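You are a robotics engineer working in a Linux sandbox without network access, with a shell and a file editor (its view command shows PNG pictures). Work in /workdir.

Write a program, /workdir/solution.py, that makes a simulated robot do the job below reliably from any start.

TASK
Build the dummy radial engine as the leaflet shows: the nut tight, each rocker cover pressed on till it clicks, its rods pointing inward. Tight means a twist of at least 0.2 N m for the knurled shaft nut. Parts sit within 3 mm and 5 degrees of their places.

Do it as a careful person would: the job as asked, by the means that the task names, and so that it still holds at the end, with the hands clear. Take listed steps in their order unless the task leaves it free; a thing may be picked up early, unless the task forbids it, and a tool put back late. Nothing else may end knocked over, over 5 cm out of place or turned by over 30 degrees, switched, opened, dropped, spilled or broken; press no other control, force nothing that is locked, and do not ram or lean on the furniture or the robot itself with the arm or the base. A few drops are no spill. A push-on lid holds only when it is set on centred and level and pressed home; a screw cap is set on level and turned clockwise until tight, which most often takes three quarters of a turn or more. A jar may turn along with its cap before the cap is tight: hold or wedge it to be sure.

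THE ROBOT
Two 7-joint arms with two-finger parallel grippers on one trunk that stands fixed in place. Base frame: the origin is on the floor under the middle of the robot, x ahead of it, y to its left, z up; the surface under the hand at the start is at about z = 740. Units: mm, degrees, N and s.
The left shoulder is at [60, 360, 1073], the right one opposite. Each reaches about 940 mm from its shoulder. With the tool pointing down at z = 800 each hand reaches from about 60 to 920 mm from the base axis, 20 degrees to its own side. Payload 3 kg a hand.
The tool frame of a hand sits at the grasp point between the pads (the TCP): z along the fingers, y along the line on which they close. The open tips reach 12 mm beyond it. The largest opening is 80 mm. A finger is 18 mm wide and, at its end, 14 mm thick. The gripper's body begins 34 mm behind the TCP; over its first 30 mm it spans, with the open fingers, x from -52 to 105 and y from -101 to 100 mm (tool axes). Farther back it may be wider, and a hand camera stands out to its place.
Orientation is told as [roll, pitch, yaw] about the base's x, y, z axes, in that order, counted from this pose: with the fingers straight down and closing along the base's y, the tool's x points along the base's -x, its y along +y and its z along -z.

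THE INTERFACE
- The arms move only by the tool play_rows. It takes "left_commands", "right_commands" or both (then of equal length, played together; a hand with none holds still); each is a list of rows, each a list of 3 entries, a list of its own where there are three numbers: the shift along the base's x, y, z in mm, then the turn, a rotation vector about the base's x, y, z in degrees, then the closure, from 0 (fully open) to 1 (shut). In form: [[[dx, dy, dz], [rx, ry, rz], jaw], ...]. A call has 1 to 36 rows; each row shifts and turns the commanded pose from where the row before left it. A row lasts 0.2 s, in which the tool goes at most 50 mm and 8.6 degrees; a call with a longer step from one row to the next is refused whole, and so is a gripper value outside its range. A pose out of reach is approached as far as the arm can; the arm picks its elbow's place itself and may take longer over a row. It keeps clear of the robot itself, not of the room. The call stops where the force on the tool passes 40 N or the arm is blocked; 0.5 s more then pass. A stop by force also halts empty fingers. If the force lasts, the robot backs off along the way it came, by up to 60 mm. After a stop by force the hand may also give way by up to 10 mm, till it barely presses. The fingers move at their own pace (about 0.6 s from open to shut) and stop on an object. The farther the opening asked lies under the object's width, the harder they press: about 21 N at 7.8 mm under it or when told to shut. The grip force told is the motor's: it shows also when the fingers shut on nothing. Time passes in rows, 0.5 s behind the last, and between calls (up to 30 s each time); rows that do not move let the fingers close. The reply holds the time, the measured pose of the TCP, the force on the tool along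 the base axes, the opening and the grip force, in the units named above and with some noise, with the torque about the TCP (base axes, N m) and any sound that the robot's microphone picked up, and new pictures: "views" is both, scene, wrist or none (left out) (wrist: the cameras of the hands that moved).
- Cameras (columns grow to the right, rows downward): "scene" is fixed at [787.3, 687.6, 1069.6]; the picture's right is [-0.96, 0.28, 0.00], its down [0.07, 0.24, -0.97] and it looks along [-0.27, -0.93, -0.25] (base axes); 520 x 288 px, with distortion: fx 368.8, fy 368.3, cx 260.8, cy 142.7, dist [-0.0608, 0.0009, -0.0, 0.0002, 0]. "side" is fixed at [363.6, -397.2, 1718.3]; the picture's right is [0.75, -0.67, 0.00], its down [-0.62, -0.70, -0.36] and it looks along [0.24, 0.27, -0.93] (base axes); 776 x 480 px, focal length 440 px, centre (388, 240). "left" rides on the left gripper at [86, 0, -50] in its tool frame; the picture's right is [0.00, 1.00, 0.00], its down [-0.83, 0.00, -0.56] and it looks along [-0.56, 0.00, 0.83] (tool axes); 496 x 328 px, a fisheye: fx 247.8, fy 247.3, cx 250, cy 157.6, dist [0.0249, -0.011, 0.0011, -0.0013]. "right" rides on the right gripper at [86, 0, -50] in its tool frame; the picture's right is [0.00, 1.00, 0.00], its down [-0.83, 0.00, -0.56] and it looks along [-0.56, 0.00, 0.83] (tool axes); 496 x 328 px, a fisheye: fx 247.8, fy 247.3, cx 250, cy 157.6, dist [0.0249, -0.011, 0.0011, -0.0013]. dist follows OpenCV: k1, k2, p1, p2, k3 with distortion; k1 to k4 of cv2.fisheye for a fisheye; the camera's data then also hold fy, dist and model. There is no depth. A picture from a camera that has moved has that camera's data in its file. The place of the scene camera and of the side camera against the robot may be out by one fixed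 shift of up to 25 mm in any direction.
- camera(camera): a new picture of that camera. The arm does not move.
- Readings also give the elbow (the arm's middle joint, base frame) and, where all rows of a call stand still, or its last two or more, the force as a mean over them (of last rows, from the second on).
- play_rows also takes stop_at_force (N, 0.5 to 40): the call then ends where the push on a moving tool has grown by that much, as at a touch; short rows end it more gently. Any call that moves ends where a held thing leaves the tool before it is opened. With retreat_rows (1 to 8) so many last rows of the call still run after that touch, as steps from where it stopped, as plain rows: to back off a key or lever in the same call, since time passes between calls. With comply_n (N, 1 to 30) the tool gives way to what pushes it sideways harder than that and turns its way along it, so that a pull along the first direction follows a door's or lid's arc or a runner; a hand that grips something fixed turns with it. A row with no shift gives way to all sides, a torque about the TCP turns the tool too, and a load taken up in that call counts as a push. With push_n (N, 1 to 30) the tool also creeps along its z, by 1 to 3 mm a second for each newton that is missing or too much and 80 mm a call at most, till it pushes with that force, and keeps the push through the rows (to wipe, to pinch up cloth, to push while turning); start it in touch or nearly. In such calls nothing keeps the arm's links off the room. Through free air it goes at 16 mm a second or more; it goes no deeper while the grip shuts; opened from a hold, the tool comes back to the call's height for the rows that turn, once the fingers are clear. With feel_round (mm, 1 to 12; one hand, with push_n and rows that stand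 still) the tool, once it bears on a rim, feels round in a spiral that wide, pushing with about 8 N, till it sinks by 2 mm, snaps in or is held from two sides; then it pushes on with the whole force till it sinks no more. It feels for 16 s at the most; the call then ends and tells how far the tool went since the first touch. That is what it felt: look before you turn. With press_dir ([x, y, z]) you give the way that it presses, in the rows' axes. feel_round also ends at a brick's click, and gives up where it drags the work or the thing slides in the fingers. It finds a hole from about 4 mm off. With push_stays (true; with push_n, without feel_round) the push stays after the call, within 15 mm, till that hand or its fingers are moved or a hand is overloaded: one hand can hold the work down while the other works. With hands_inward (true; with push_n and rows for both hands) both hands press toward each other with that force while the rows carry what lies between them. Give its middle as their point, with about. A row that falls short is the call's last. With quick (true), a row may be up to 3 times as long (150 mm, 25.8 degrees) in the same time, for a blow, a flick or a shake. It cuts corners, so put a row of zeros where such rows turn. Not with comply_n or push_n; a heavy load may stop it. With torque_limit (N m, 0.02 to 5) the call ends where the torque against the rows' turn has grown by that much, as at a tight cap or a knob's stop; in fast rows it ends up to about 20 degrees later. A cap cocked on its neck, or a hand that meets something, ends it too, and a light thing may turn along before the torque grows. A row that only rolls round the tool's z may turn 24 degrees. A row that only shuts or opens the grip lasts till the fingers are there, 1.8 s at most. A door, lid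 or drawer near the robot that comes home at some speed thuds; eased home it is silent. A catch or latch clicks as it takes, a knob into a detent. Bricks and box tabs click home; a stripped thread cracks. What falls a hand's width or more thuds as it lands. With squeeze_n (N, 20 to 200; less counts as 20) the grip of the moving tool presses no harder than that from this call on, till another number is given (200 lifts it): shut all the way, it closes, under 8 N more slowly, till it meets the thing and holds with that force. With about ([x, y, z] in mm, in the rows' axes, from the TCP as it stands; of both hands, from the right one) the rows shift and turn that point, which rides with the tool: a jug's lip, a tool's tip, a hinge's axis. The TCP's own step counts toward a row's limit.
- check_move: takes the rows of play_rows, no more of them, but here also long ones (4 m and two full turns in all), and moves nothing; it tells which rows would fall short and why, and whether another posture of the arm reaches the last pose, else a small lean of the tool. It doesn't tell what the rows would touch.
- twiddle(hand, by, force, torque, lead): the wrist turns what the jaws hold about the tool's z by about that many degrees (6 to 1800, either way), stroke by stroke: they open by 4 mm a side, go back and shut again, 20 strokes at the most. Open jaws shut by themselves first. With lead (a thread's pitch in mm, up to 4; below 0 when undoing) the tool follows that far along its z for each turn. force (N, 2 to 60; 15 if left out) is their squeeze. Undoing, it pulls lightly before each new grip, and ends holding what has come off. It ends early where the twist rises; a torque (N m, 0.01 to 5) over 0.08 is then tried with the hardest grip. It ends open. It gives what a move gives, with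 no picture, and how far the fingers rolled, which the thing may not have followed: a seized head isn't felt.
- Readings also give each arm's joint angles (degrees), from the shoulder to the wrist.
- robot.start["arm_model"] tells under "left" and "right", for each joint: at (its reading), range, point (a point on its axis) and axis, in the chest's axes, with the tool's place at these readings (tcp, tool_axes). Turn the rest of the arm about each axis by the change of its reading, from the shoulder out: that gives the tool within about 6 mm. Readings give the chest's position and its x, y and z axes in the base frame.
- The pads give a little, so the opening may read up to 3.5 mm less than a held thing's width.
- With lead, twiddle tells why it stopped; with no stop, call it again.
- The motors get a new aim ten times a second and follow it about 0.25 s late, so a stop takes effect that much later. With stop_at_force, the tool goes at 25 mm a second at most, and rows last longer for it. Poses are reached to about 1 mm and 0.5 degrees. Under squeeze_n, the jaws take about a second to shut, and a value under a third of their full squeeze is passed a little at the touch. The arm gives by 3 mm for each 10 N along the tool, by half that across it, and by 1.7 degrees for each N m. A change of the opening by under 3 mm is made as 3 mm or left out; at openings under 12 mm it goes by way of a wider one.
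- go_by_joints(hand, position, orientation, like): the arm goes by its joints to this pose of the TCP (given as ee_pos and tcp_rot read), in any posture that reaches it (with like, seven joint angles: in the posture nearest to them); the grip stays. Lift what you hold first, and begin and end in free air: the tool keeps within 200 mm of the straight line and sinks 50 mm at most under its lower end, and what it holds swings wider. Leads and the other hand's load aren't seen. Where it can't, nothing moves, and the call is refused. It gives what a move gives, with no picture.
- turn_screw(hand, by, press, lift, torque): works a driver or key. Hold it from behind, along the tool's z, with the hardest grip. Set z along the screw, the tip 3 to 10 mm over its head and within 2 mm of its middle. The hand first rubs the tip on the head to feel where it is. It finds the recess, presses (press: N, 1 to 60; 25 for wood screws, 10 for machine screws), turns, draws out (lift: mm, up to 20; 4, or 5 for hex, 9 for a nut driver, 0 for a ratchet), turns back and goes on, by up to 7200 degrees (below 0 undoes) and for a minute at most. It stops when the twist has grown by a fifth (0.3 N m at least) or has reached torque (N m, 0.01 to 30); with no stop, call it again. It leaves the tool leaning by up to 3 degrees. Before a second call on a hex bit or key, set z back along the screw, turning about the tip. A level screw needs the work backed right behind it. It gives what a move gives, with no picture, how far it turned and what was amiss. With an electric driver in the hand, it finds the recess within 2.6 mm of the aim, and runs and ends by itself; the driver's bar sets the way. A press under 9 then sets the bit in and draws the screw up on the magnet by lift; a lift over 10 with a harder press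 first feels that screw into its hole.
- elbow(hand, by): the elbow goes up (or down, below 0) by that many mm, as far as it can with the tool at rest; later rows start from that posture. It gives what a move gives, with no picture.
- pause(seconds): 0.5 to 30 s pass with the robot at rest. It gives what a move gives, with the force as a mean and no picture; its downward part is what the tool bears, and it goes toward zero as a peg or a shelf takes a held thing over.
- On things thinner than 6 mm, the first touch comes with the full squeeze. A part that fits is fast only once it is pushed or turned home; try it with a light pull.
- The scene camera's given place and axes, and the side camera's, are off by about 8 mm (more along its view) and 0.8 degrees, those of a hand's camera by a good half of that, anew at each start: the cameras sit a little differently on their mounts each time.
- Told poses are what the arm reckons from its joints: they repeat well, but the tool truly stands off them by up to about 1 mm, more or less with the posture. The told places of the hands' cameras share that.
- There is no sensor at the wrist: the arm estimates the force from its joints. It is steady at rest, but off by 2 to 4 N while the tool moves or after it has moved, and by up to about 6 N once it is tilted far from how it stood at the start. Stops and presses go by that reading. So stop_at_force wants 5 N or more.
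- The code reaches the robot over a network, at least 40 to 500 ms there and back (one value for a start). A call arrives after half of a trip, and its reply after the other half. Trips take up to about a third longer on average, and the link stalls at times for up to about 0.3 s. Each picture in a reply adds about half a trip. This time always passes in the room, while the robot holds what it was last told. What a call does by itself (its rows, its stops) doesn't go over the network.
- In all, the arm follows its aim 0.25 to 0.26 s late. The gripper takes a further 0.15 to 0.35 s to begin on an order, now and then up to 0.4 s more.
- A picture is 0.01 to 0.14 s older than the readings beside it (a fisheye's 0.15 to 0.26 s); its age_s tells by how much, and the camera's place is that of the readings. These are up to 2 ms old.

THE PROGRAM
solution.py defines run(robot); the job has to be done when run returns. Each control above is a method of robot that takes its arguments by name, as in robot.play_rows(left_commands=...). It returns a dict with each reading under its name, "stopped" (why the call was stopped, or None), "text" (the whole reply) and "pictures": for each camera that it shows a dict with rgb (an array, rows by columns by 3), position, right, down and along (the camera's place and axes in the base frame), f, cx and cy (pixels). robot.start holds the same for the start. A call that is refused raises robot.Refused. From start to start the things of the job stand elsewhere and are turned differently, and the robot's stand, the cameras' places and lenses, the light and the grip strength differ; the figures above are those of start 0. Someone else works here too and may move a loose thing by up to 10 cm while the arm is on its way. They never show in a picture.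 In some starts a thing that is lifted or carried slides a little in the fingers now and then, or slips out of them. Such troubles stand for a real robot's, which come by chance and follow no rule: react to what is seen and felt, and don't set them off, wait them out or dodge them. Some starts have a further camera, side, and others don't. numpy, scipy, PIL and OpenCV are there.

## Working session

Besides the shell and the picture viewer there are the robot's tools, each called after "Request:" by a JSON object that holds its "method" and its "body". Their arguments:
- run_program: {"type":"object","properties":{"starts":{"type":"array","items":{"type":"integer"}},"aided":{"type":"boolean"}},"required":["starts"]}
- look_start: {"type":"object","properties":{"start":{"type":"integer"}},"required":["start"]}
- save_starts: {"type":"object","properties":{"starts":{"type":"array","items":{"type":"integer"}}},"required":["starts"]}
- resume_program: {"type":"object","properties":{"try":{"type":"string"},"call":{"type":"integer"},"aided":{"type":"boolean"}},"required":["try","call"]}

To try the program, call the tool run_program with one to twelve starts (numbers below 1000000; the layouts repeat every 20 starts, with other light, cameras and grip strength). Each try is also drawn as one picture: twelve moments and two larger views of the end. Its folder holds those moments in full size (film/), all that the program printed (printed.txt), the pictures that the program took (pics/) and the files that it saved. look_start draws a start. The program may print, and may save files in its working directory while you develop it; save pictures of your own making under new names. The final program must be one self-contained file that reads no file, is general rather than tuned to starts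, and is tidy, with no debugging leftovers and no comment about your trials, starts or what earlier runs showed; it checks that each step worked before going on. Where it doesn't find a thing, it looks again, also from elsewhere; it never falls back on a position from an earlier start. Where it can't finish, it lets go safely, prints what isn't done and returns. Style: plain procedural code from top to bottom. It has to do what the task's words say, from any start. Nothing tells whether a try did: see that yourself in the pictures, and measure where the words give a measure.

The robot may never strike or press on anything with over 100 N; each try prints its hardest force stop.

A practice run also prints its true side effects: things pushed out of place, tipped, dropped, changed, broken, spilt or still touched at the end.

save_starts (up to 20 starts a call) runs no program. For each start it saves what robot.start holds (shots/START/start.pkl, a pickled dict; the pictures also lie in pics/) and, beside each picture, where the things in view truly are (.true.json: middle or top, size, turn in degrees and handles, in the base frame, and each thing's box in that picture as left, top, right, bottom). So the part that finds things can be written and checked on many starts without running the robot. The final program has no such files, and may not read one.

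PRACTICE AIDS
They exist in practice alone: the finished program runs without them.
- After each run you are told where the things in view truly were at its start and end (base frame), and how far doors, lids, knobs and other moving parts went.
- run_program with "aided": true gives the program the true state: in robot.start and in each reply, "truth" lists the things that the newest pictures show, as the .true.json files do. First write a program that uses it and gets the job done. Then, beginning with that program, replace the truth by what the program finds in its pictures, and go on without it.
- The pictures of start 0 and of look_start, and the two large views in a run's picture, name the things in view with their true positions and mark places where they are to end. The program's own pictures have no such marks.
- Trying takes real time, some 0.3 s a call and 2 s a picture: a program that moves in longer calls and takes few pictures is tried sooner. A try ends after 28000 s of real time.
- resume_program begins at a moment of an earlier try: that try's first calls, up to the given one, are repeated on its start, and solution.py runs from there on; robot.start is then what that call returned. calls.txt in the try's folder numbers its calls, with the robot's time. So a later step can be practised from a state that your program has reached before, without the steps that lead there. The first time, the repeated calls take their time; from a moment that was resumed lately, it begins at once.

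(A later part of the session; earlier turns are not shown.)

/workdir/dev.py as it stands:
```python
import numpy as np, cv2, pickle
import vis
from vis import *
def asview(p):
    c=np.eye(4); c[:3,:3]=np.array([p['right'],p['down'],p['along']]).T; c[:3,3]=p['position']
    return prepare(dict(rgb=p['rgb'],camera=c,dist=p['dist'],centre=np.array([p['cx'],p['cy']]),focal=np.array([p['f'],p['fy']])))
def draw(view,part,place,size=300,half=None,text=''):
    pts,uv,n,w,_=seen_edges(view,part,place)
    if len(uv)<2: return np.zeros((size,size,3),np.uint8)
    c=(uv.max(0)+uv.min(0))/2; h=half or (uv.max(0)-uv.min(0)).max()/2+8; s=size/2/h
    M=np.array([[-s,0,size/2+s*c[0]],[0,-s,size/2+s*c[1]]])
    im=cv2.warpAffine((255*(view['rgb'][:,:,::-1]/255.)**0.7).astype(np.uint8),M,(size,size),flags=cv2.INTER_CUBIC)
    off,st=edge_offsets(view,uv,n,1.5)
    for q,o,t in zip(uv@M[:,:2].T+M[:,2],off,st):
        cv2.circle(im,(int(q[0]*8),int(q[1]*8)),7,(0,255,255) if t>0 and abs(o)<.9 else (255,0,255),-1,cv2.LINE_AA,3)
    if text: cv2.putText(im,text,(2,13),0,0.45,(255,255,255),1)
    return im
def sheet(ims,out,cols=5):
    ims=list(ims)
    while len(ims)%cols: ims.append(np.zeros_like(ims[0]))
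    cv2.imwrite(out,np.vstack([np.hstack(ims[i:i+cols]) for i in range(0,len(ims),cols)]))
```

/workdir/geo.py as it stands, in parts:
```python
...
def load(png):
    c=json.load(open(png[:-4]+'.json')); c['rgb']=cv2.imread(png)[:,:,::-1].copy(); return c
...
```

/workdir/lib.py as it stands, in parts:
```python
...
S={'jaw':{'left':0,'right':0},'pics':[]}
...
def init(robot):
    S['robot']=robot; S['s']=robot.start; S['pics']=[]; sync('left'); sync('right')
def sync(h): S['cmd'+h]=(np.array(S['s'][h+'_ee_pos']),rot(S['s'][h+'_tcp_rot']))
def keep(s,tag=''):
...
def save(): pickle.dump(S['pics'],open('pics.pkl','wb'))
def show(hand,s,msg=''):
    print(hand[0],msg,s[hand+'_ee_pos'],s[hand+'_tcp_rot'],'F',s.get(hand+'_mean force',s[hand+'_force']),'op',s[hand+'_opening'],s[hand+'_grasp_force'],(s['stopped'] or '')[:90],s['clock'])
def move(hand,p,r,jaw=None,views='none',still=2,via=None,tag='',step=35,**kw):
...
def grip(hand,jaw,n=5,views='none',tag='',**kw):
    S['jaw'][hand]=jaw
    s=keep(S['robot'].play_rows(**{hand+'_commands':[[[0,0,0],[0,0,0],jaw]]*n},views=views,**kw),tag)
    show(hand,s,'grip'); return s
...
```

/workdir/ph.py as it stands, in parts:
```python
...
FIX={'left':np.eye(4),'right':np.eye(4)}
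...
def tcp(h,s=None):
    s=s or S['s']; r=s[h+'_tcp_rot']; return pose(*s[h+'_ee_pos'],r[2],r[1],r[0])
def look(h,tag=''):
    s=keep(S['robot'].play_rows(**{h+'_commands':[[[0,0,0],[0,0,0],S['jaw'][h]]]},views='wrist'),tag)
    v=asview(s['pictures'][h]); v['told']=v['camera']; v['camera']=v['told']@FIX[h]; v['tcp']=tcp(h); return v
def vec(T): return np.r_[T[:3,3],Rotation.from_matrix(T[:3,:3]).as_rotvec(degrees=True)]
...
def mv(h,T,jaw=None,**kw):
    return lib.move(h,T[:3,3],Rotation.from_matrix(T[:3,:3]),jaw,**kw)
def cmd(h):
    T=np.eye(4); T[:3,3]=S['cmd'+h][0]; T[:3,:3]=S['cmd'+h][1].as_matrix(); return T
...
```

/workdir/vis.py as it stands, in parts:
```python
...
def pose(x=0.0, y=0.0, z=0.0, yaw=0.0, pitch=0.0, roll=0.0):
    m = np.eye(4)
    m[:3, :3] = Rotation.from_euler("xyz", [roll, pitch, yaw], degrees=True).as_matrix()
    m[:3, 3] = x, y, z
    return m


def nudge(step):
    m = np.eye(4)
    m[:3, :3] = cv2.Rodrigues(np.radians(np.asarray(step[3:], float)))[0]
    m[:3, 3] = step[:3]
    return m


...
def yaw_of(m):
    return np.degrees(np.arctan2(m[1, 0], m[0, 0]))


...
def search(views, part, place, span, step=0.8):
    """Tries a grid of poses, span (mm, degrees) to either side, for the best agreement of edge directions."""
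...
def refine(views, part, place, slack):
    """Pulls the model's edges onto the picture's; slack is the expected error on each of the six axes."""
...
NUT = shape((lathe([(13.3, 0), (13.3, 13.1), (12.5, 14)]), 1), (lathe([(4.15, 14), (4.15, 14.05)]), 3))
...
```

View /workdir/runs/010_start19/fit.png

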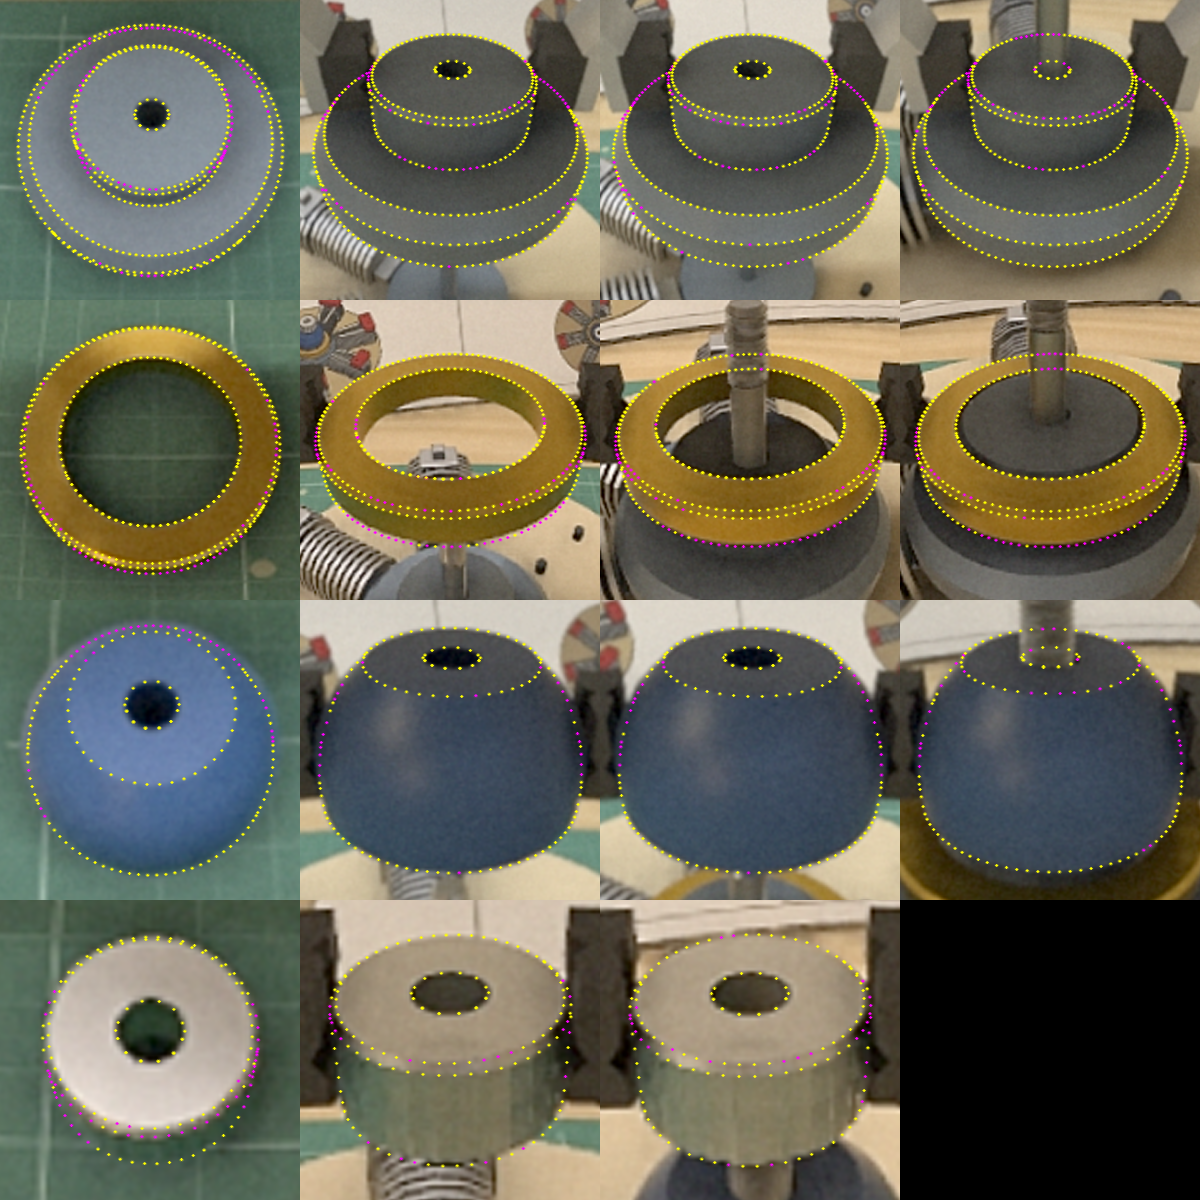

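```bash
cd /workdir
cat >> ph.py <<'E'
def resume(robot,s=19):
    sys.stdout=open('log.txt','w',buffering=1)
    robot.start['arm_model']=pickle.load(open(f'/workdir/shots/{s}/start.pkl','rb'))['arm_model']; lib.init(robot)
    FIX['left']=nudge([3.1,-0.56,4.65,0.02,-0.13,0.28]); FIX['right']=nudge([-2.94,3.8,-3.3,0.08,0.17,-0.07])
    return {'left':pose(558.82,-86.05,740,160.4),'right':pose(557.21,-86.44,740,160.3)}
def call(h,name,**kw):
    s=keep(getattr(S['robot'],name)(**kw)); show(h,s,name); print('     T',s[h+'_wrist_torque'],[l for l in s['text'].split('\n') if not l.startswith(('left_','right_','chest','clock'))]); lib.sync(h); return s
E
cat > solution.py <<'E'
import sys; sys.path.insert(0,'/workdir')
from ph import *
def run(robot):
    PL=resume(robot); h='right'; S['jaw'][h]=1
    print(robot.start.keys())
    mv(h,pose(z=-10)@tcp(h),stop_at_force=6)
    call(h,'play_rows',right_commands=[[[0,0,0],[0,0,0],1]]*5,push_n=4,views='none')
    for i in range(2): call(h,'play_rows',right_commands=[[[0,0,0],[0,0,-8],1]]*5,push_n=4,views='none')
    for i in range(4):
        call(h,'twiddle',hand=h,by=360,force=15,torque=0.3,lead=1.25)
    v=look(h); print([ (t['name'],t['centre'],t['yaw']) for t in S['s']['truth'] if 'plate' in t['name'] or 'nut' in t['name']])
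    lib.save()
E
```

```text
(no output)
```

Request:
{"method": "resume_program", "body": {"try": "010_start19", "call": 189, "aided": true}}

```text
start 19: the program ran to its end; ended at 447 s after 9 calls; force stops 1, the hardest at 40 N; side effects: re nut is still touched; picture: runs/011_start19/film.png
truly, at the start (base frame, mm): engine backplate middle [557.0, -86.0, 787.0], turned -84.0 degrees; finned cylinder middle [372.0, 25.0, 755.0], turned 4.0 degrees; finned cylinder middle [467.0, 69.0, 755.0], turned -19.0 degrees; finned cylinder middle [392.0, 135.0, 755.0], turned -4.0 degrees; finned cylinder middle [513.0, 131.0, 755.0], turned 7.0 degrees; finned cylinder middle [401.0, 197.0, 755.0], turned 8.0 degrees; finned cylinder middle [508.0, 237.0, 755.0], turned 27.0 degrees; finned cylinder middle [477.0, 307.0, 755.0], turned 1.0 degrees; crankcase front middle [635.0, 107.0, 754.0], turned 33.0 degrees; ignition ring middle [374.0, -94.0, 744.0], turned -55.0 degrees; gear housing middle [620.0, 266.0, 752.0], turned -169.0 degrees; rocker cover middle [402.0, -205.0, 746.0], turned -37.0 degrees; rocker cover middle [547.0, -237.0, 746.0], turned 5.0 degrees; rocker cover middle [361.0, -286.0, 746.0], turned 10.0 degrees; rocker cover middle [458.0, -275.0, 746.0], turned -32.0 degrees; rocker cover middle [412.0, -344.0, 746.0], turned 8.0 degrees
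truly, at the end (base frame, mm): engine backplate middle [557.0, -86.0, 787.0], turned -84.0 degrees; finned cylinder middle [591.0, -33.0, 775.0], turned 58.0 degrees; finned cylinder middle [537.0, -27.0, 775.0], turned 109.0 degrees; finned cylinder middle [620.0, -80.0, 775.0], turned 6.0 degrees; finned cylinder middle [513.0, 131.0, 755.0], turned 7.0 degrees; finned cylinder middle [401.0, 197.0, 755.0], turned 8.0 degrees; finned cylinder middle [508.0, 237.0, 755.0], turned 27.0 degrees; finned cylinder middle [477.0, 307.0, 755.0], turned 1.0 degrees; crankcase front middle [558.0, -86.0, 782.0], turned 33.0 degrees; ignition ring middle [558.0, -86.0, 786.0], turned -55.0 degrees; gear housing middle [558.0, -87.0, 808.0], turned -168.0 degrees; rocker cover middle [402.0, -205.0, 746.0], turned -37.0 degrees; rocker cover middle [547.0, -237.0, 746.0], turned 5.0 degrees; rocker cover middle [361.0, -286.0, 746.0], turned 10.0 degrees; rocker cover middle [458.0, -275.0, 746.0], turned -32.0 degrees; rocker cover middle [412.0, -344.0, 746.0], turned 8.0 degrees
```

```bash
cd /workdir; cat runs/011_start19/log.txt
```

```text
dict_keys(['stopped', 'text', 'clock', 'left_ee_pos', 'left_tcp_rot', 'left_force', 'left_mean force', 'left_wrist_torque', 'left_opening', 'left_grasp_force', 'left_joint angles', 'left_elbow', 'right_ee_pos', 'right_tcp_rot', 'right_force', 'right_mean force', 'right_wrist_torque', 'right_opening', 'right_grasp_force', 'right_joint angles', 'right_elbow', "right joints allow a turn about the tool's z of", 'chest position', 'chest axes', 'stops so far', 'truth', 'pictures', 'arm_model'])
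r [557.0, -86.1, 834.1]-> [557.1, -86.4, 842.1] [0.2, 1.2, 0.1] F [2.1, -2.3, -0.7] op 25.9 35.1 stopped in row 1 (right hand): the force on the tool changed by as much as was asked; the  324.9
  SYNC clock: 324.9
r play_rows [557.1, -86.4, 842.1] [0.2, 1.2, 0.1] F [1.58, -4.51, 3.57] op 25.9 35.3  326.8
     T [0.2, 0.27, 0.12] ["right joints allow a turn about the tool's z of: [130.0, -270.0]", 'stops so far: 1, the hardest at 40 N']
r play_rows [557.1, -86.2, 841.9] [0.3, 1.2, -40.0] F [1.8, -1.8, 2.7] op 25.9 34.8  328.6
     T [-0.2, 0.14, 0.37] ["right joints allow a turn about the tool's z of: [90.0, -310.0]", 'stops so far: 1, the hardest at 40 N']
r play_rows [557.2, -86.1, 841.7] [0.2, 1.4, -79.6] F [2.0, -1.7, 6.7] op 25.9 35.1  330.4
     T [-0.25, 0.11, 0.01] ["right joints allow a turn about the tool's z of: [50.0, -350.0]", 'stops so far: 1, the hardest at 40 N']
r twiddle [557.2, -86.3, 840.8] [0.3, 1.9, -79.8] F [-0.49, -0.45, 0.96] op 40.8 0.1  358.5
     T [0.04, 0.03, -0.05] ['stops so far: 1, the hardest at 40 N', 'fingers rolled: 360.0', 'strokes: 3']
r twiddle [557.3, -86.6, 840.4] [0.8, 1.8, -79.8] F [0.85, -0.51, 1.24] op 40.8 0.1  387.6
     T [-0.03, 0.17, 0.09] ['stops so far: 1, the hardest at 40 N', 'fingers rolled: 360.0', 'strokes: 3']
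r twiddle [557.5, -86.3, 839.4] [0.7, 1.8, -80.4] F [-0.45, 0.7, 0.09] op 40.8 0.0  416.3
     T [-0.1, 0.06, 0.16] ['stops so far: 1, the hardest at 40 N', 'fingers rolled: 360.0', 'strokes: 3']
r twiddle [557.4, -86.5, 839.2] [1.1, 2.2, -80.5] F [0.16, 0.08, -0.05] op 40.8 0.0  445.4
     T [-0.01, 0.09, 0.17] ['stops so far: 1, the hardest at 40 N', 'fingers rolled: 360.0', 'strokes: 3']
[('engine backplate', [557.0, -86.0, 787.0], -84.0)]
```

```bash
cd /workdir; tail -2 runs/011_start19/calls.txt; cat > solution.py <<'E'
import sys; sys.path.insert(0,'/workdir')
from ph import *
def run(robot):
    PL=resume(robot); h='right'; S['jaw'][h]=0.49; ims=[]
    def nut():
        v=look(h); print([ (t['name'],t['centre'],t['yaw']) for t in S['s']['truth'] if 'plate' in t['name'] or 'nut' in t['name']])
        N,sc=search([v],NUT,pose(557.2,-86.4,823),[0,0,5,0,0,0],0.3); N,q=refine([v],NUT,N,[.3,.3,2,0,0,0]); print('nut',vec(N),sc,q); ims.append(draw(v,NUT,N,380,110))
    nut()
    for i in range(5):
        s=call(h,'twiddle',hand=h,by=540,force=15,torque=0.3,lead=1.25); nut()
        if s['stopped']: break
    sheet(ims,'fit.png',3); lib.save()
E
```

```text
197 445.4 s twiddle
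198 446.8 s play_rows
```

Request:
{"method": "resume_program", "body": {"try": "011_start19", "call": 198, "aided": true}}

```text
start 19: the program ran to its end; ended at 644 s after 9 calls; force stops 0; side effects: none; picture: runs/012_start19/film.png
truly, at the start (base frame, mm): engine backplate middle [557.0, -86.0, 787.0], turned -84.0 degrees; finned cylinder middle [372.0, 25.0, 755.0], turned 4.0 degrees; finned cylinder middle [467.0, 69.0, 755.0], turned -19.0 degrees; finned cylinder middle [392.0, 135.0, 755.0], turned -4.0 degrees; finned cylinder middle [513.0, 131.0, 755.0], turned 7.0 degrees; finned cylinder middle [401.0, 197.0, 755.0], turned 8.0 degrees; finned cylinder middle [508.0, 237.0, 755.0], turned 27.0 degrees; finned cylinder middle [477.0, 307.0, 755.0], turned 1.0 degrees; crankcase front middle [635.0, 107.0, 754.0], turned 33.0 degrees; ignition ring middle [374.0, -94.0, 744.0], turned -55.0 degrees; gear housing middle [620.0, 266.0, 752.0], turned -169.0 degrees; rocker cover middle [402.0, -205.0, 746.0], turned -37.0 degrees; rocker cover middle [547.0, -237.0, 746.0], turned 5.0 degrees; rocker cover middle [361.0, -286.0, 746.0], turned 10.0 degrees; rocker cover middle [458.0, -275.0, 746.0], turned -32.0 degrees; rocker cover middle [412.0, -344.0, 746.0], turned 8.0 degrees
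truly, at the end (base frame, mm): engine backplate middle [557.0, -86.0, 787.0], turned -84.0 degrees; finned cylinder middle [592.0, -33.0, 775.0], turned 58.0 degrees; finned cylinder middle [538.0, -27.0, 775.0], turned 109.0 degrees; finned cylinder middle [620.0, -80.0, 775.0], turned 6.0 degrees; finned cylinder middle [513.0, 131.0, 755.0], turned 7.0 degrees; finned cylinder middle [401.0, 197.0, 755.0], turned 8.0 degrees; finned cylinder middle [508.0, 237.0, 755.0], turned 27.0 degrees; finned cylinder middle [477.0, 307.0, 755.0], turned 1.0 degrees; crankcase front middle [558.0, -86.0, 782.0], turned 32.0 degrees; ignition ring middle [558.0, -86.0, 786.0], turned -56.0 degrees; gear housing middle [558.0, -87.0, 808.0], turned -170.0 degrees; rocker cover middle [402.0, -205.0, 746.0], turned -37.0 degrees; rocker cover middle [547.0, -237.0, 746.0], turned 5.0 degrees; rocker cover middle [361.0, -286.0, 746.0], turned 10.0 degrees; rocker cover middle [458.0, -275.0, 746.0], turned -32.0 degrees; rocker cover middle [412.0, -344.0, 746.0], turned 8.0 degrees
```

```bash
cd /workdir; cat runs/012_start19/log.txt
```

```text
[('engine backplate', [557.0, -86.0, 787.0], -84.0)]
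nut [557.24 -86.06 822.36   0.     0.     0.  ] 0.6945334236101678 0.8974303736824414
r twiddle [557.4, -86.8, 838.2] [1.2, 2.6, -81.2] F [1.79, 0.96, 0.04] op 40.8 0.1  488.6
     T [-0.15, 0.26, 0.07] ['stops so far: 1, the hardest at 40 N', 'fingers rolled: 540.0', 'strokes: 4']
[('engine backplate', [557.0, -86.0, 787.0], -84.0)]
nut [557.01 -86.1  820.34   0.     0.     0.  ] 0.6619592047660897 0.8678319265780781
r twiddle [557.3, -87.4, 840.9] [1.7, 2.7, -81.3] F [1.21, 0.23, 0.29] op 40.1 0.1  535.1
     T [0.14, 0.26, 0.0] ['stops so far: 1, the hardest at 40 N', 'fingers rolled: 540.0', 'strokes: 4']
[('engine backplate', [557.0, -86.0, 787.0], -84.0)]
nut [557.17 -85.8  820.23   0.     0.     0.  ] 0.6286946167751942 0.8791069209888186
r twiddle [558.4, -87.1, 842.0] [1.5, 2.6, -81.0] F [1.21, 0.44, -0.34] op 40.8 0.1  582.8
     T [-0.29, 0.34, 0.13] ['stops so far: 1, the hardest at 40 N', 'fingers rolled: 540.0', 'strokes: 4']
[('engine backplate', [557.0, -86.0, 787.0], -84.0)]
nut [557.25 -86.09 820.45   0.     0.     0.  ] 0.6340255128836088 0.8822212769650304
r twiddle [555.7, -89.4, 843.8] [1.1, -3.2, 55.4] F [3.19, 0.68, 1.95] op 40.1 0.0 the twist at the wrist rose to the torque asked for 642.4
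     T [-0.34, 0.42, -0.01] ['stops so far: 1, the hardest at 40 N', 'fingers rolled: 432.0', 'strokes: 5', 'stopped: the twist at the wrist rose to the torque asked for']
[('engine backplate', [557.0, -86.0, 787.0], -84.0)]
nut [556.97 -86.6  819.83   0.     0.     0.  ] 0.7695378727263711 0.8372885876506576
```

View /workdir/runs/012_start19/fit.png

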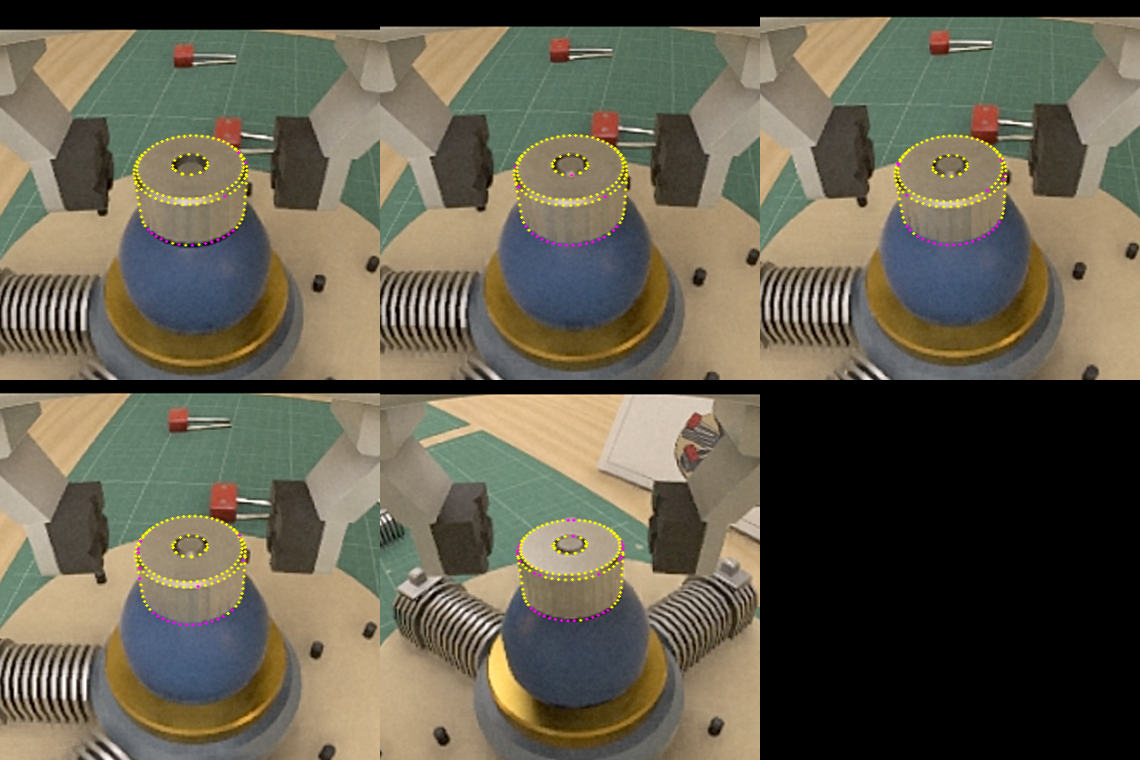

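```bash
cd /workdir; tail -9 runs/012_start19/calls.txt | head -4; cat > solution.py <<'E'
import sys; sys.path.insert(0,'/workdir')
from ph import *
import time
def run(robot):
    PL=resume(robot); h='right'; S['jaw'][h]=0.49; ims=[]
    def nut():
        v=look(h); print([ (t['name'],t['centre'],t['yaw']) for t in S['s']['truth'] if 'plate' in t['name'] or 'nut' in t['name']])
        N,sc=search([v],NUT,pose(557.2,-86.4,823),[0,0,5,0,0,0],0.3); N,q=refine([v],NUT,N,[.3,.3,2,0,0,0]); print('nut',vec(N),sc,q); ims.append(draw(v,NUT,N,380,110))
    def tq(n=4):
        out=[]
        for i in range(n):
            s=keep(robot.pause(seconds=0.5)); out.append(s[h+'_wrist_torque'][2])
        print('   tz',out,'yaw',s[h+'_tcp_rot'][2],'cmd',round(yaw_of(cmd(h)),1))
    mv(h,pose(557.2,-86.3,834.5,0)); tq(8)
    mv(h,pose(557.2,-86.3,834.5,60)); tq(8)
    lib.grip(h,1,n=1); tq(4); nut()
    for y in (57,54,50,45,40,30,20,0,-20,-40):
        mv(h,pose(557.2,-86.3,834.5,y)); tq(4)
    nut()
    lib.grip(h,0.5,n=1); tq(4)
    sheet(ims,'fit.png',3); lib.save()
E
```

```text
199 448.2 s play_rows
200 488.6 s twiddle
201 489.7 s play_rows
202 535.1 s twiddle
```

Request:
{"method": "resume_program", "body": {"try": "012_start19", "call": 201, "aided": true}}

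```text
start 19: the program ran to its end; ended at 604 s after 80 calls; force stops 0; side effects: none; picture: runs/013_start19/film.png
truly, at the start (base frame, mm): engine backplate middle [557.0, -86.0, 787.0], turned -84.0 degrees; finned cylinder middle [372.0, 25.0, 755.0], turned 4.0 degrees; finned cylinder middle [467.0, 69.0, 755.0], turned -19.0 degrees; finned cylinder middle [392.0, 135.0, 755.0], turned -4.0 degrees; finned cylinder middle [513.0, 131.0, 755.0], turned 7.0 degrees; finned cylinder middle [401.0, 197.0, 755.0], turned 8.0 degrees; finned cylinder middle [508.0, 237.0, 755.0], turned 27.0 degrees; finned cylinder middle [477.0, 307.0, 755.0], turned 1.0 degrees; crankcase front middle [635.0, 107.0, 754.0], turned 33.0 degrees; ignition ring middle [374.0, -94.0, 744.0], turned -55.0 degrees; gear housing middle [620.0, 266.0, 752.0], turned -169.0 degrees; rocker cover middle [402.0, -205.0, 746.0], turned -37.0 degrees; rocker cover middle [547.0, -237.0, 746.0], turned 5.0 degrees; rocker cover middle [361.0, -286.0, 746.0], turned 10.0 degrees; rocker cover middle [458.0, -275.0, 746.0], turned -32.0 degrees; rocker cover middle [412.0, -344.0, 746.0], turned 8.0 degrees
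truly, at the end (base frame, mm): engine backplate middle [557.0, -86.0, 787.0], turned -84.0 degrees; finned cylinder middle [591.0, -33.0, 775.0], turned 58.0 degrees; finned cylinder middle [537.0, -26.0, 775.0], turned 109.0 degrees; finned cylinder middle [619.0, -80.0, 775.0], turned 6.0 degrees; finned cylinder middle [513.0, 131.0, 755.0], turned 7.0 degrees; finned cylinder middle [401.0, 197.0, 755.0], turned 8.0 degrees; finned cylinder middle [508.0, 237.0, 755.0], turned 27.0 degrees; finned cylinder middle [477.0, 307.0, 755.0], turned 1.0 degrees; crankcase front middle [558.0, -86.0, 782.0], turned 33.0 degrees; ignition ring middle [558.0, -86.0, 786.0], turned -55.0 degrees; gear housing middle [557.0, -87.0, 808.0], turned -169.0 degrees; rocker cover middle [402.0, -205.0, 746.0], turned -37.0 degrees; rocker cover middle [547.0, -237.0, 746.0], turned 5.0 degrees; rocker cover middle [361.0, -286.0, 746.0], turned 10.0 degrees; rocker cover middle [458.0, -275.0, 746.0], turned -32.0 degrees; rocker cover middle [412.0, -344.0, 746.0], turned 8.0 degrees
```

```bash
cd /workdir; cat runs/013_start19/log.txt
```

```text
r [557.2, -86.3, 834.5]-> [557.5, -86.0, 834.5] [0.1, 0.0, 0.2] F [0.79, 1.1, 0.6] op 40.8 0.1  493.3
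   tz [0.04, 0.04, 0.04, 0.04, 0.04, 0.04, 0.04, 0.04] yaw 0.2 cmd 0.0
r [557.2, -86.3, 834.5]-> [557.4, -85.7, 834.7] [-0.2, 0.0, 60.2] F [1.8, -0.04, 0.41] op 40.8 0.0  507.0
   tz [0.17, 0.17, 0.18, 0.17, 0.18, 0.16, 0.18, 0.18] yaw 60.2 cmd 60.0
r grip [557.6, -85.8, 834.8] [-0.2, 0.0, 60.2] F [1.66, -0.27, 0.52] op 25.9 34.7  519.2
   tz [0.15, 0.14, 0.13, 0.15] yaw 60.2 cmd 60.0
[('engine backplate', [557.0, -86.0, 787.0], -84.0)]
nut [556.77 -86.66 820.27   0.     0.     0.  ] 0.704716513124837 0.8665825183909401
r [557.2, -86.3, 834.5]-> [557.6, -85.8, 834.8] [-0.2, 0.0, 57.4] F [2.04, 0.41, 0.39] op 25.9 34.9  527.2
   tz [0.11, 0.12, 0.12, 0.14] yaw 57.4 cmd 57.0
r [557.2, -86.3, 834.5]-> [557.7, -85.8, 834.7] [-0.1, 0.0, 54.2] F [-0.27, 2.23, 0.25] op 25.9 34.8  534.0
   tz [0.12, 0.14, 0.13, 0.12] yaw 54.2 cmd 54.0
r [557.2, -86.3, 834.5]-> [557.7, -85.9, 834.7] [-0.1, 0.0, 50.1] F [2.42, 0.09, -0.17] op 25.9 35.0  540.8
   tz [-0.08, -0.08, -0.06, -0.07] yaw 50.1 cmd 50.0
r [557.2, -86.3, 834.5]-> [557.7, -85.9, 834.7] [0.0, 0.0, 45.1] F [1.24, 1.25, 2.66] op 25.9 34.6  547.7
   tz [0.02, 0.03, 0.04, 0.06] yaw 45.2 cmd 45.0
r [557.2, -86.3, 834.5]-> [557.8, -85.9, 834.7] [0.0, 0.0, 40.0] F [0.31, 1.03, 0.13] op 25.9 34.2  554.6
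   tz [0.17, 0.2, 0.19, 0.22] yaw 40.1 cmd 40.0
r [557.2, -86.3, 834.5]-> [557.8, -86.0, 834.7] [0.0, 0.0, 30.0] F [0.72, 0.05, 1.07] op 25.9 35.4  561.6
   tz [0.0, 0.02, 0.04, 0.03] yaw 30.1 cmd 30.0
r [557.2, -86.3, 834.5]-> [557.8, -86.1, 834.6] [0.0, 0.0, 20.0] F [1.44, -1.69, 1.37] op 25.9 34.9  568.5
   tz [-0.05, -0.04, -0.05, -0.04] yaw 20.0 cmd 20.0
r [557.2, -86.3, 834.5]-> [557.8, -86.2, 834.6] [0.2, -0.1, 0.3] F [3.63, -0.28, 0.74] op 25.9 35.1  575.8
   tz [0.05, 0.05, 0.03, 0.04] yaw 0.3 cmd 0.0
r [557.2, -86.3, 834.5]-> [557.7, -86.3, 834.5] [0.1, -0.1, -19.9] F [2.19, 0.04, 0.03] op 25.9 35.2  583.0
   tz [0.12, 0.11, 0.11, 0.11] yaw -19.9 cmd -20.0
r [557.2, -86.3, 834.5]-> [557.5, -86.3, 834.5] [0.0, -0.2, -39.6] F [2.43, -0.59, 1.32] op 25.9 34.7  590.2
   tz [0.13, 0.12, 0.08, 0.11] yaw -39.8 cmd -40.0
[('engine backplate', [557.0, -86.0, 787.0], -84.0)]
nut [557.04 -86.38 819.61   0.     0.     0.  ] 0.5668985627992367 0.8612032478122617
r grip [557.1, -85.9, 834.4] [0.1, -0.2, -39.8] F [1.35, 1.09, 1.02] op 39.8 0.1  598.4
   tz [0.1, 0.1, 0.1, 0.1] yaw -39.8 cmd -40.0
```

```bash
cd /workdir; tail -1 runs/013_start19/calls.txt; cat > solution.py <<'E'
import sys; sys.path.insert(0,'/workdir')
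from ph import *
import time
def run(robot):
    PL=resume(robot); h='right'; S['jaw'][h]=0.5; ims=[]; lib.show=lambda *a:None
    def nut():
        v=look(h); print([ (t['name'],t['centre'],t['yaw']) for t in S['s']['truth'] if 'plate' in t['name'] or 'nut' in t['name']])
        N,sc=search([v],NUT,pose(557.2,-86.4,823),[0,0,5,0,0,0],0.3); N,q=refine([v],NUT,N,[.3,.3,2,0,0,0]); print('nut',vec(N),sc,q); ims.append(draw(v,NUT,N,380,110))
    for k in range(4):
        mv(h,pose(557.2,-86.3,834.5,30));mv(h,pose(557.2,-86.3,834.5,120)); lib.grip(h,1,n=1)
        for y in range(105,-61,-15):
            s=mv(h,pose(557.2,-86.3,834.5,y)); print(y,round(s[h+'_tcp_rot'][2]-y,1),s[h+'_wrist_torque'][2],s[h+'_mean force'],s[h+'_ee_pos'][2],s[h+'_opening'],[l for l in s['text'].split('\n') if 'sound' in l or 'hear' in l])
        nut(); lib.grip(h,0.5,n=1)
    sheet(ims,'fit.png',4); lib.save()
E
```

```text
281 603.7 s pause
```

Request:
{"method": "resume_program", "body": {"try": "013_start19", "call": 281, "aided": true}}

```text
start 19: the program ran to its end; ended at 728 s after 68 calls; force stops 0; side effects: none; picture: runs/014_start19/film.png
truly, at the start (base frame, mm): engine backplate middle [557.0, -86.0, 787.0], turned -84.0 degrees; finned cylinder middle [372.0, 25.0, 755.0], turned 4.0 degrees; finned cylinder middle [467.0, 69.0, 755.0], turned -19.0 degrees; finned cylinder middle [392.0, 135.0, 755.0], turned -4.0 degrees; finned cylinder middle [513.0, 131.0, 755.0], turned 7.0 degrees; finned cylinder middle [401.0, 197.0, 755.0], turned 8.0 degrees; finned cylinder middle [508.0, 237.0, 755.0], turned 27.0 degrees; finned cylinder middle [477.0, 307.0, 755.0], turned 1.0 degrees; crankcase front middle [635.0, 107.0, 754.0],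 turned 33.0 degrees; ignition ring middle [374.0, -94.0, 744.0], turned -55.0 degrees; gear housing middle [620.0, 266.0, 752.0], turned -169.0 degrees; rocker cover middle [402.0, -205.0, 746.0], turned -37.0 degrees; rocker cover middle [547.0, -237.0, 746.0], turned 5.0 degrees; rocker cover middle [361.0, -286.0, 746.0], turned 10.0 degrees; rocker cover middle [458.0, -275.0, 746.0], turned -32.0 degrees; rocker cover middle [412.0, -344.0, 746.0], turned 8.0 degrees
truly, at the end (base frame, mm): engine backplate middle [557.0, -86.0, 787.0], turned -85.0 degrees; finned cylinder middle [592.0, -33.0, 775.0], turned 58.0 degrees; finned cylinder middle [538.0, -26.0, 775.0], turned 109.0 degrees; finned cylinder middle [620.0, -80.0, 775.0], turned 6.0 degrees; finned cylinder middle [513.0, 131.0, 755.0], turned 7.0 degrees; finned cylinder middle [401.0, 197.0, 755.0], turned 8.0 degrees; finned cylinder middle [508.0, 237.0, 755.0], turned 27.0 degrees; finned cylinder middle [477.0, 307.0, 755.0], turned 1.0 degrees; crankcase front middle [558.0, -86.0, 782.0], turned 31.0 degrees; ignition ring middle [558.0, -86.0, 786.0], turned -56.0 degrees; gear housing middle [557.0, -87.0, 808.0], turned -172.0 degrees; rocker cover middle [402.0, -205.0, 746.0], turned -37.0 degrees; rocker cover middle [547.0, -237.0, 746.0], turned 5.0 degrees; rocker cover middle [361.0, -286.0, 746.0], turned 10.0 degrees; rocker cover middle [458.0, -275.0, 746.0], turned -32.0 degrees; rocker cover middle [412.0, -344.0, 746.0], turned 8.0 degrees
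```

```bash
cd /workdir; cat runs/014_start19/log.txt
```

```text
105 0.5 0.37 [0.09, -0.06, 0.94] 834.0 25.9 []
90 -0.1 0.04 [-0.33, 0.57, 0.85] 833.9 25.9 []
75 0.3 0.14 [1.68, -0.06, 0.2] 834.0 25.9 []
60 -0.1 0.11 [-0.18, 0.91, 0.65] 833.9 25.9 []
45 0.5 0.2 [2.54, 0.92, 0.06] 833.9 25.7 []
30 0.0 -0.07 [0.24, 1.35, 0.01] 833.9 25.9 []
15 0.6 0.37 [2.18, -1.2, -0.37] 833.9 25.7 []
0 -0.1 0.05 [1.09, -1.4, 0.81] 833.9 25.9 []
-15 0.6 0.31 [1.74, 1.44, -0.33] 833.9 25.7 []
-30 0.1 -0.03 [0.6, -0.77, 0.84] 834.2 25.9 []
-45 0.4 0.27 [-0.54, -0.65, 1.23] 834.1 25.7 []
-60 0.1 0.04 [0.82, 0.4, 0.84] 834.3 25.9 []
[('engine backplate', [557.0, -86.0, 787.0], -84.0)]
nut [557.15 -86.45 819.6    0.     0.     0.  ] 0.5811059911951197 0.8269502900774344
105 0.6 0.34 [2.14, -0.72, 1.08] 834.5 25.7 []
90 -0.2 0.14 [1.22, 2.26, 0.73] 834.4 25.9 []
75 0.5 0.38 [0.75, 0.22, 0.56] 834.7 25.7 []
60 0.0 0.1 [2.89, 1.46, 0.1] 834.4 25.9 []
45 0.2 0.45 [-0.71, -0.34, 0.51] 834.3 25.7 []
30 0.0 0.28 [1.27, 0.74, 0.41] 834.5 25.9 []
15 0.6 0.46 [1.3, 0.8, 0.91] 834.5 25.7 []
0 0.1 0.1 [0.11, -0.21, -0.43] 834.5 25.9 []
-15 0.6 0.31 [1.38, -2.22, 1.3] 834.5 25.4 []
-30 0.1 0.23 [0.96, -0.19, 0.59] 834.6 26.2 []
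-45 0.5 0.09 [-1.06, 0.57, 0.07] 834.6 25.4 []
-60 0.2 0.13 [0.11, 0.99, 0.48] 834.7 26.2 []
[('engine backplate', [557.0, -86.0, 787.0], -84.0)]
nut [556.97 -86.41 819.8    0.     0.     0.  ] 0.5665200680992823 0.7799983011314736
105 0.5 0.52 [1.87, 0.17, -0.6] 834.5 25.4 []
90 0.1 0.17 [0.69, -1.02, 1.8] 834.5 26.2 []
75 0.3 0.52 [0.42, 0.62, 0.27] 834.5 25.4 []
60 0.0 -0.03 [-0.53, 0.44, 0.52] 834.4 26.2 []
45 0.5 0.23 [0.87, -0.54, 1.41] 834.3 25.4 []
30 0.2 -0.22 [-0.26, 2.96, 0.39] 834.3 26.2 []
15 0.3 0.49 [0.39, 0.67, 0.83] 834.3 25.4 []
0 0.2 0.17 [1.87, 1.67, 0.9] 834.3 26.2 []
-15 0.4 0.25 [0.36, -0.17, 0.27] 834.3 25.4 []
-30 0.0 0.16 [0.38, 0.82, 0.06] 834.4 26.2 []
-45 0.4 0.27 [1.7, -0.62, 1.97] 834.5 25.4 []
-60 0.1 0.09 [0.81, 0.75, -0.73] 834.6 26.2 []
[('engine backplate', [557.0, -86.0, 787.0], -84.0)]
nut [557.06 -86.56 819.69   0.     0.     0.  ] 0.5765628593847172 0.8192822304369453
105 0.4 0.16 [-0.9, -0.37, 0.1] 834.6 25.4 []
90 0.0 0.38 [0.18, -0.95, 1.56] 834.4 26.2 []
75 0.5 0.21 [0.33, -0.09, 0.06] 834.4 25.4 []
60 0.1 0.09 [1.19, 0.35, 0.72] 834.3 26.2 []
45 0.2 0.27 [2.31, -0.15, -0.2] 834.3 25.4 []
30 -0.1 0.06 [0.74, 1.65, 0.75] 834.3 26.2 []
15 0.3 -0.02 [2.47, 0.37, -1.05] 834.3 25.4 []
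0 0.2 0.26 [3.16, -2.07, 1.3] 834.3 26.2 []
-15 0.1 0.17 [0.63, 0.23, 2.05] 834.3 25.4 []
-30 0.3 0.12 [0.39, 0.6, 1.78] 834.4 26.2 []
-45 0.2 0.15 [1.03, 1.72, -0.53] 834.5 25.4 []
-60 0.0 0.16 [0.8, 0.14, 0.75] 834.6 26.2 []
[('engine backplate', [557.0, -86.0, 787.0], -85.0)]
nut [556.93 -86.42 819.29   0.     0.     0.  ] 0.5404031143069451 0.793514380763002
```

```bash
cd /workdir
cat > solution.py <<'E'
def run(robot):
    r=[[[0,0,0],[0,0,0],1]]*8
    s=robot.play_rows(left_commands=r,right_commands=r,views='none')
    open('g.txt','w').write(f"{s['left_grasp_force']} {s['right_grasp_force']} {s['left_opening']}\n")
E
```

```text
(no output)
```

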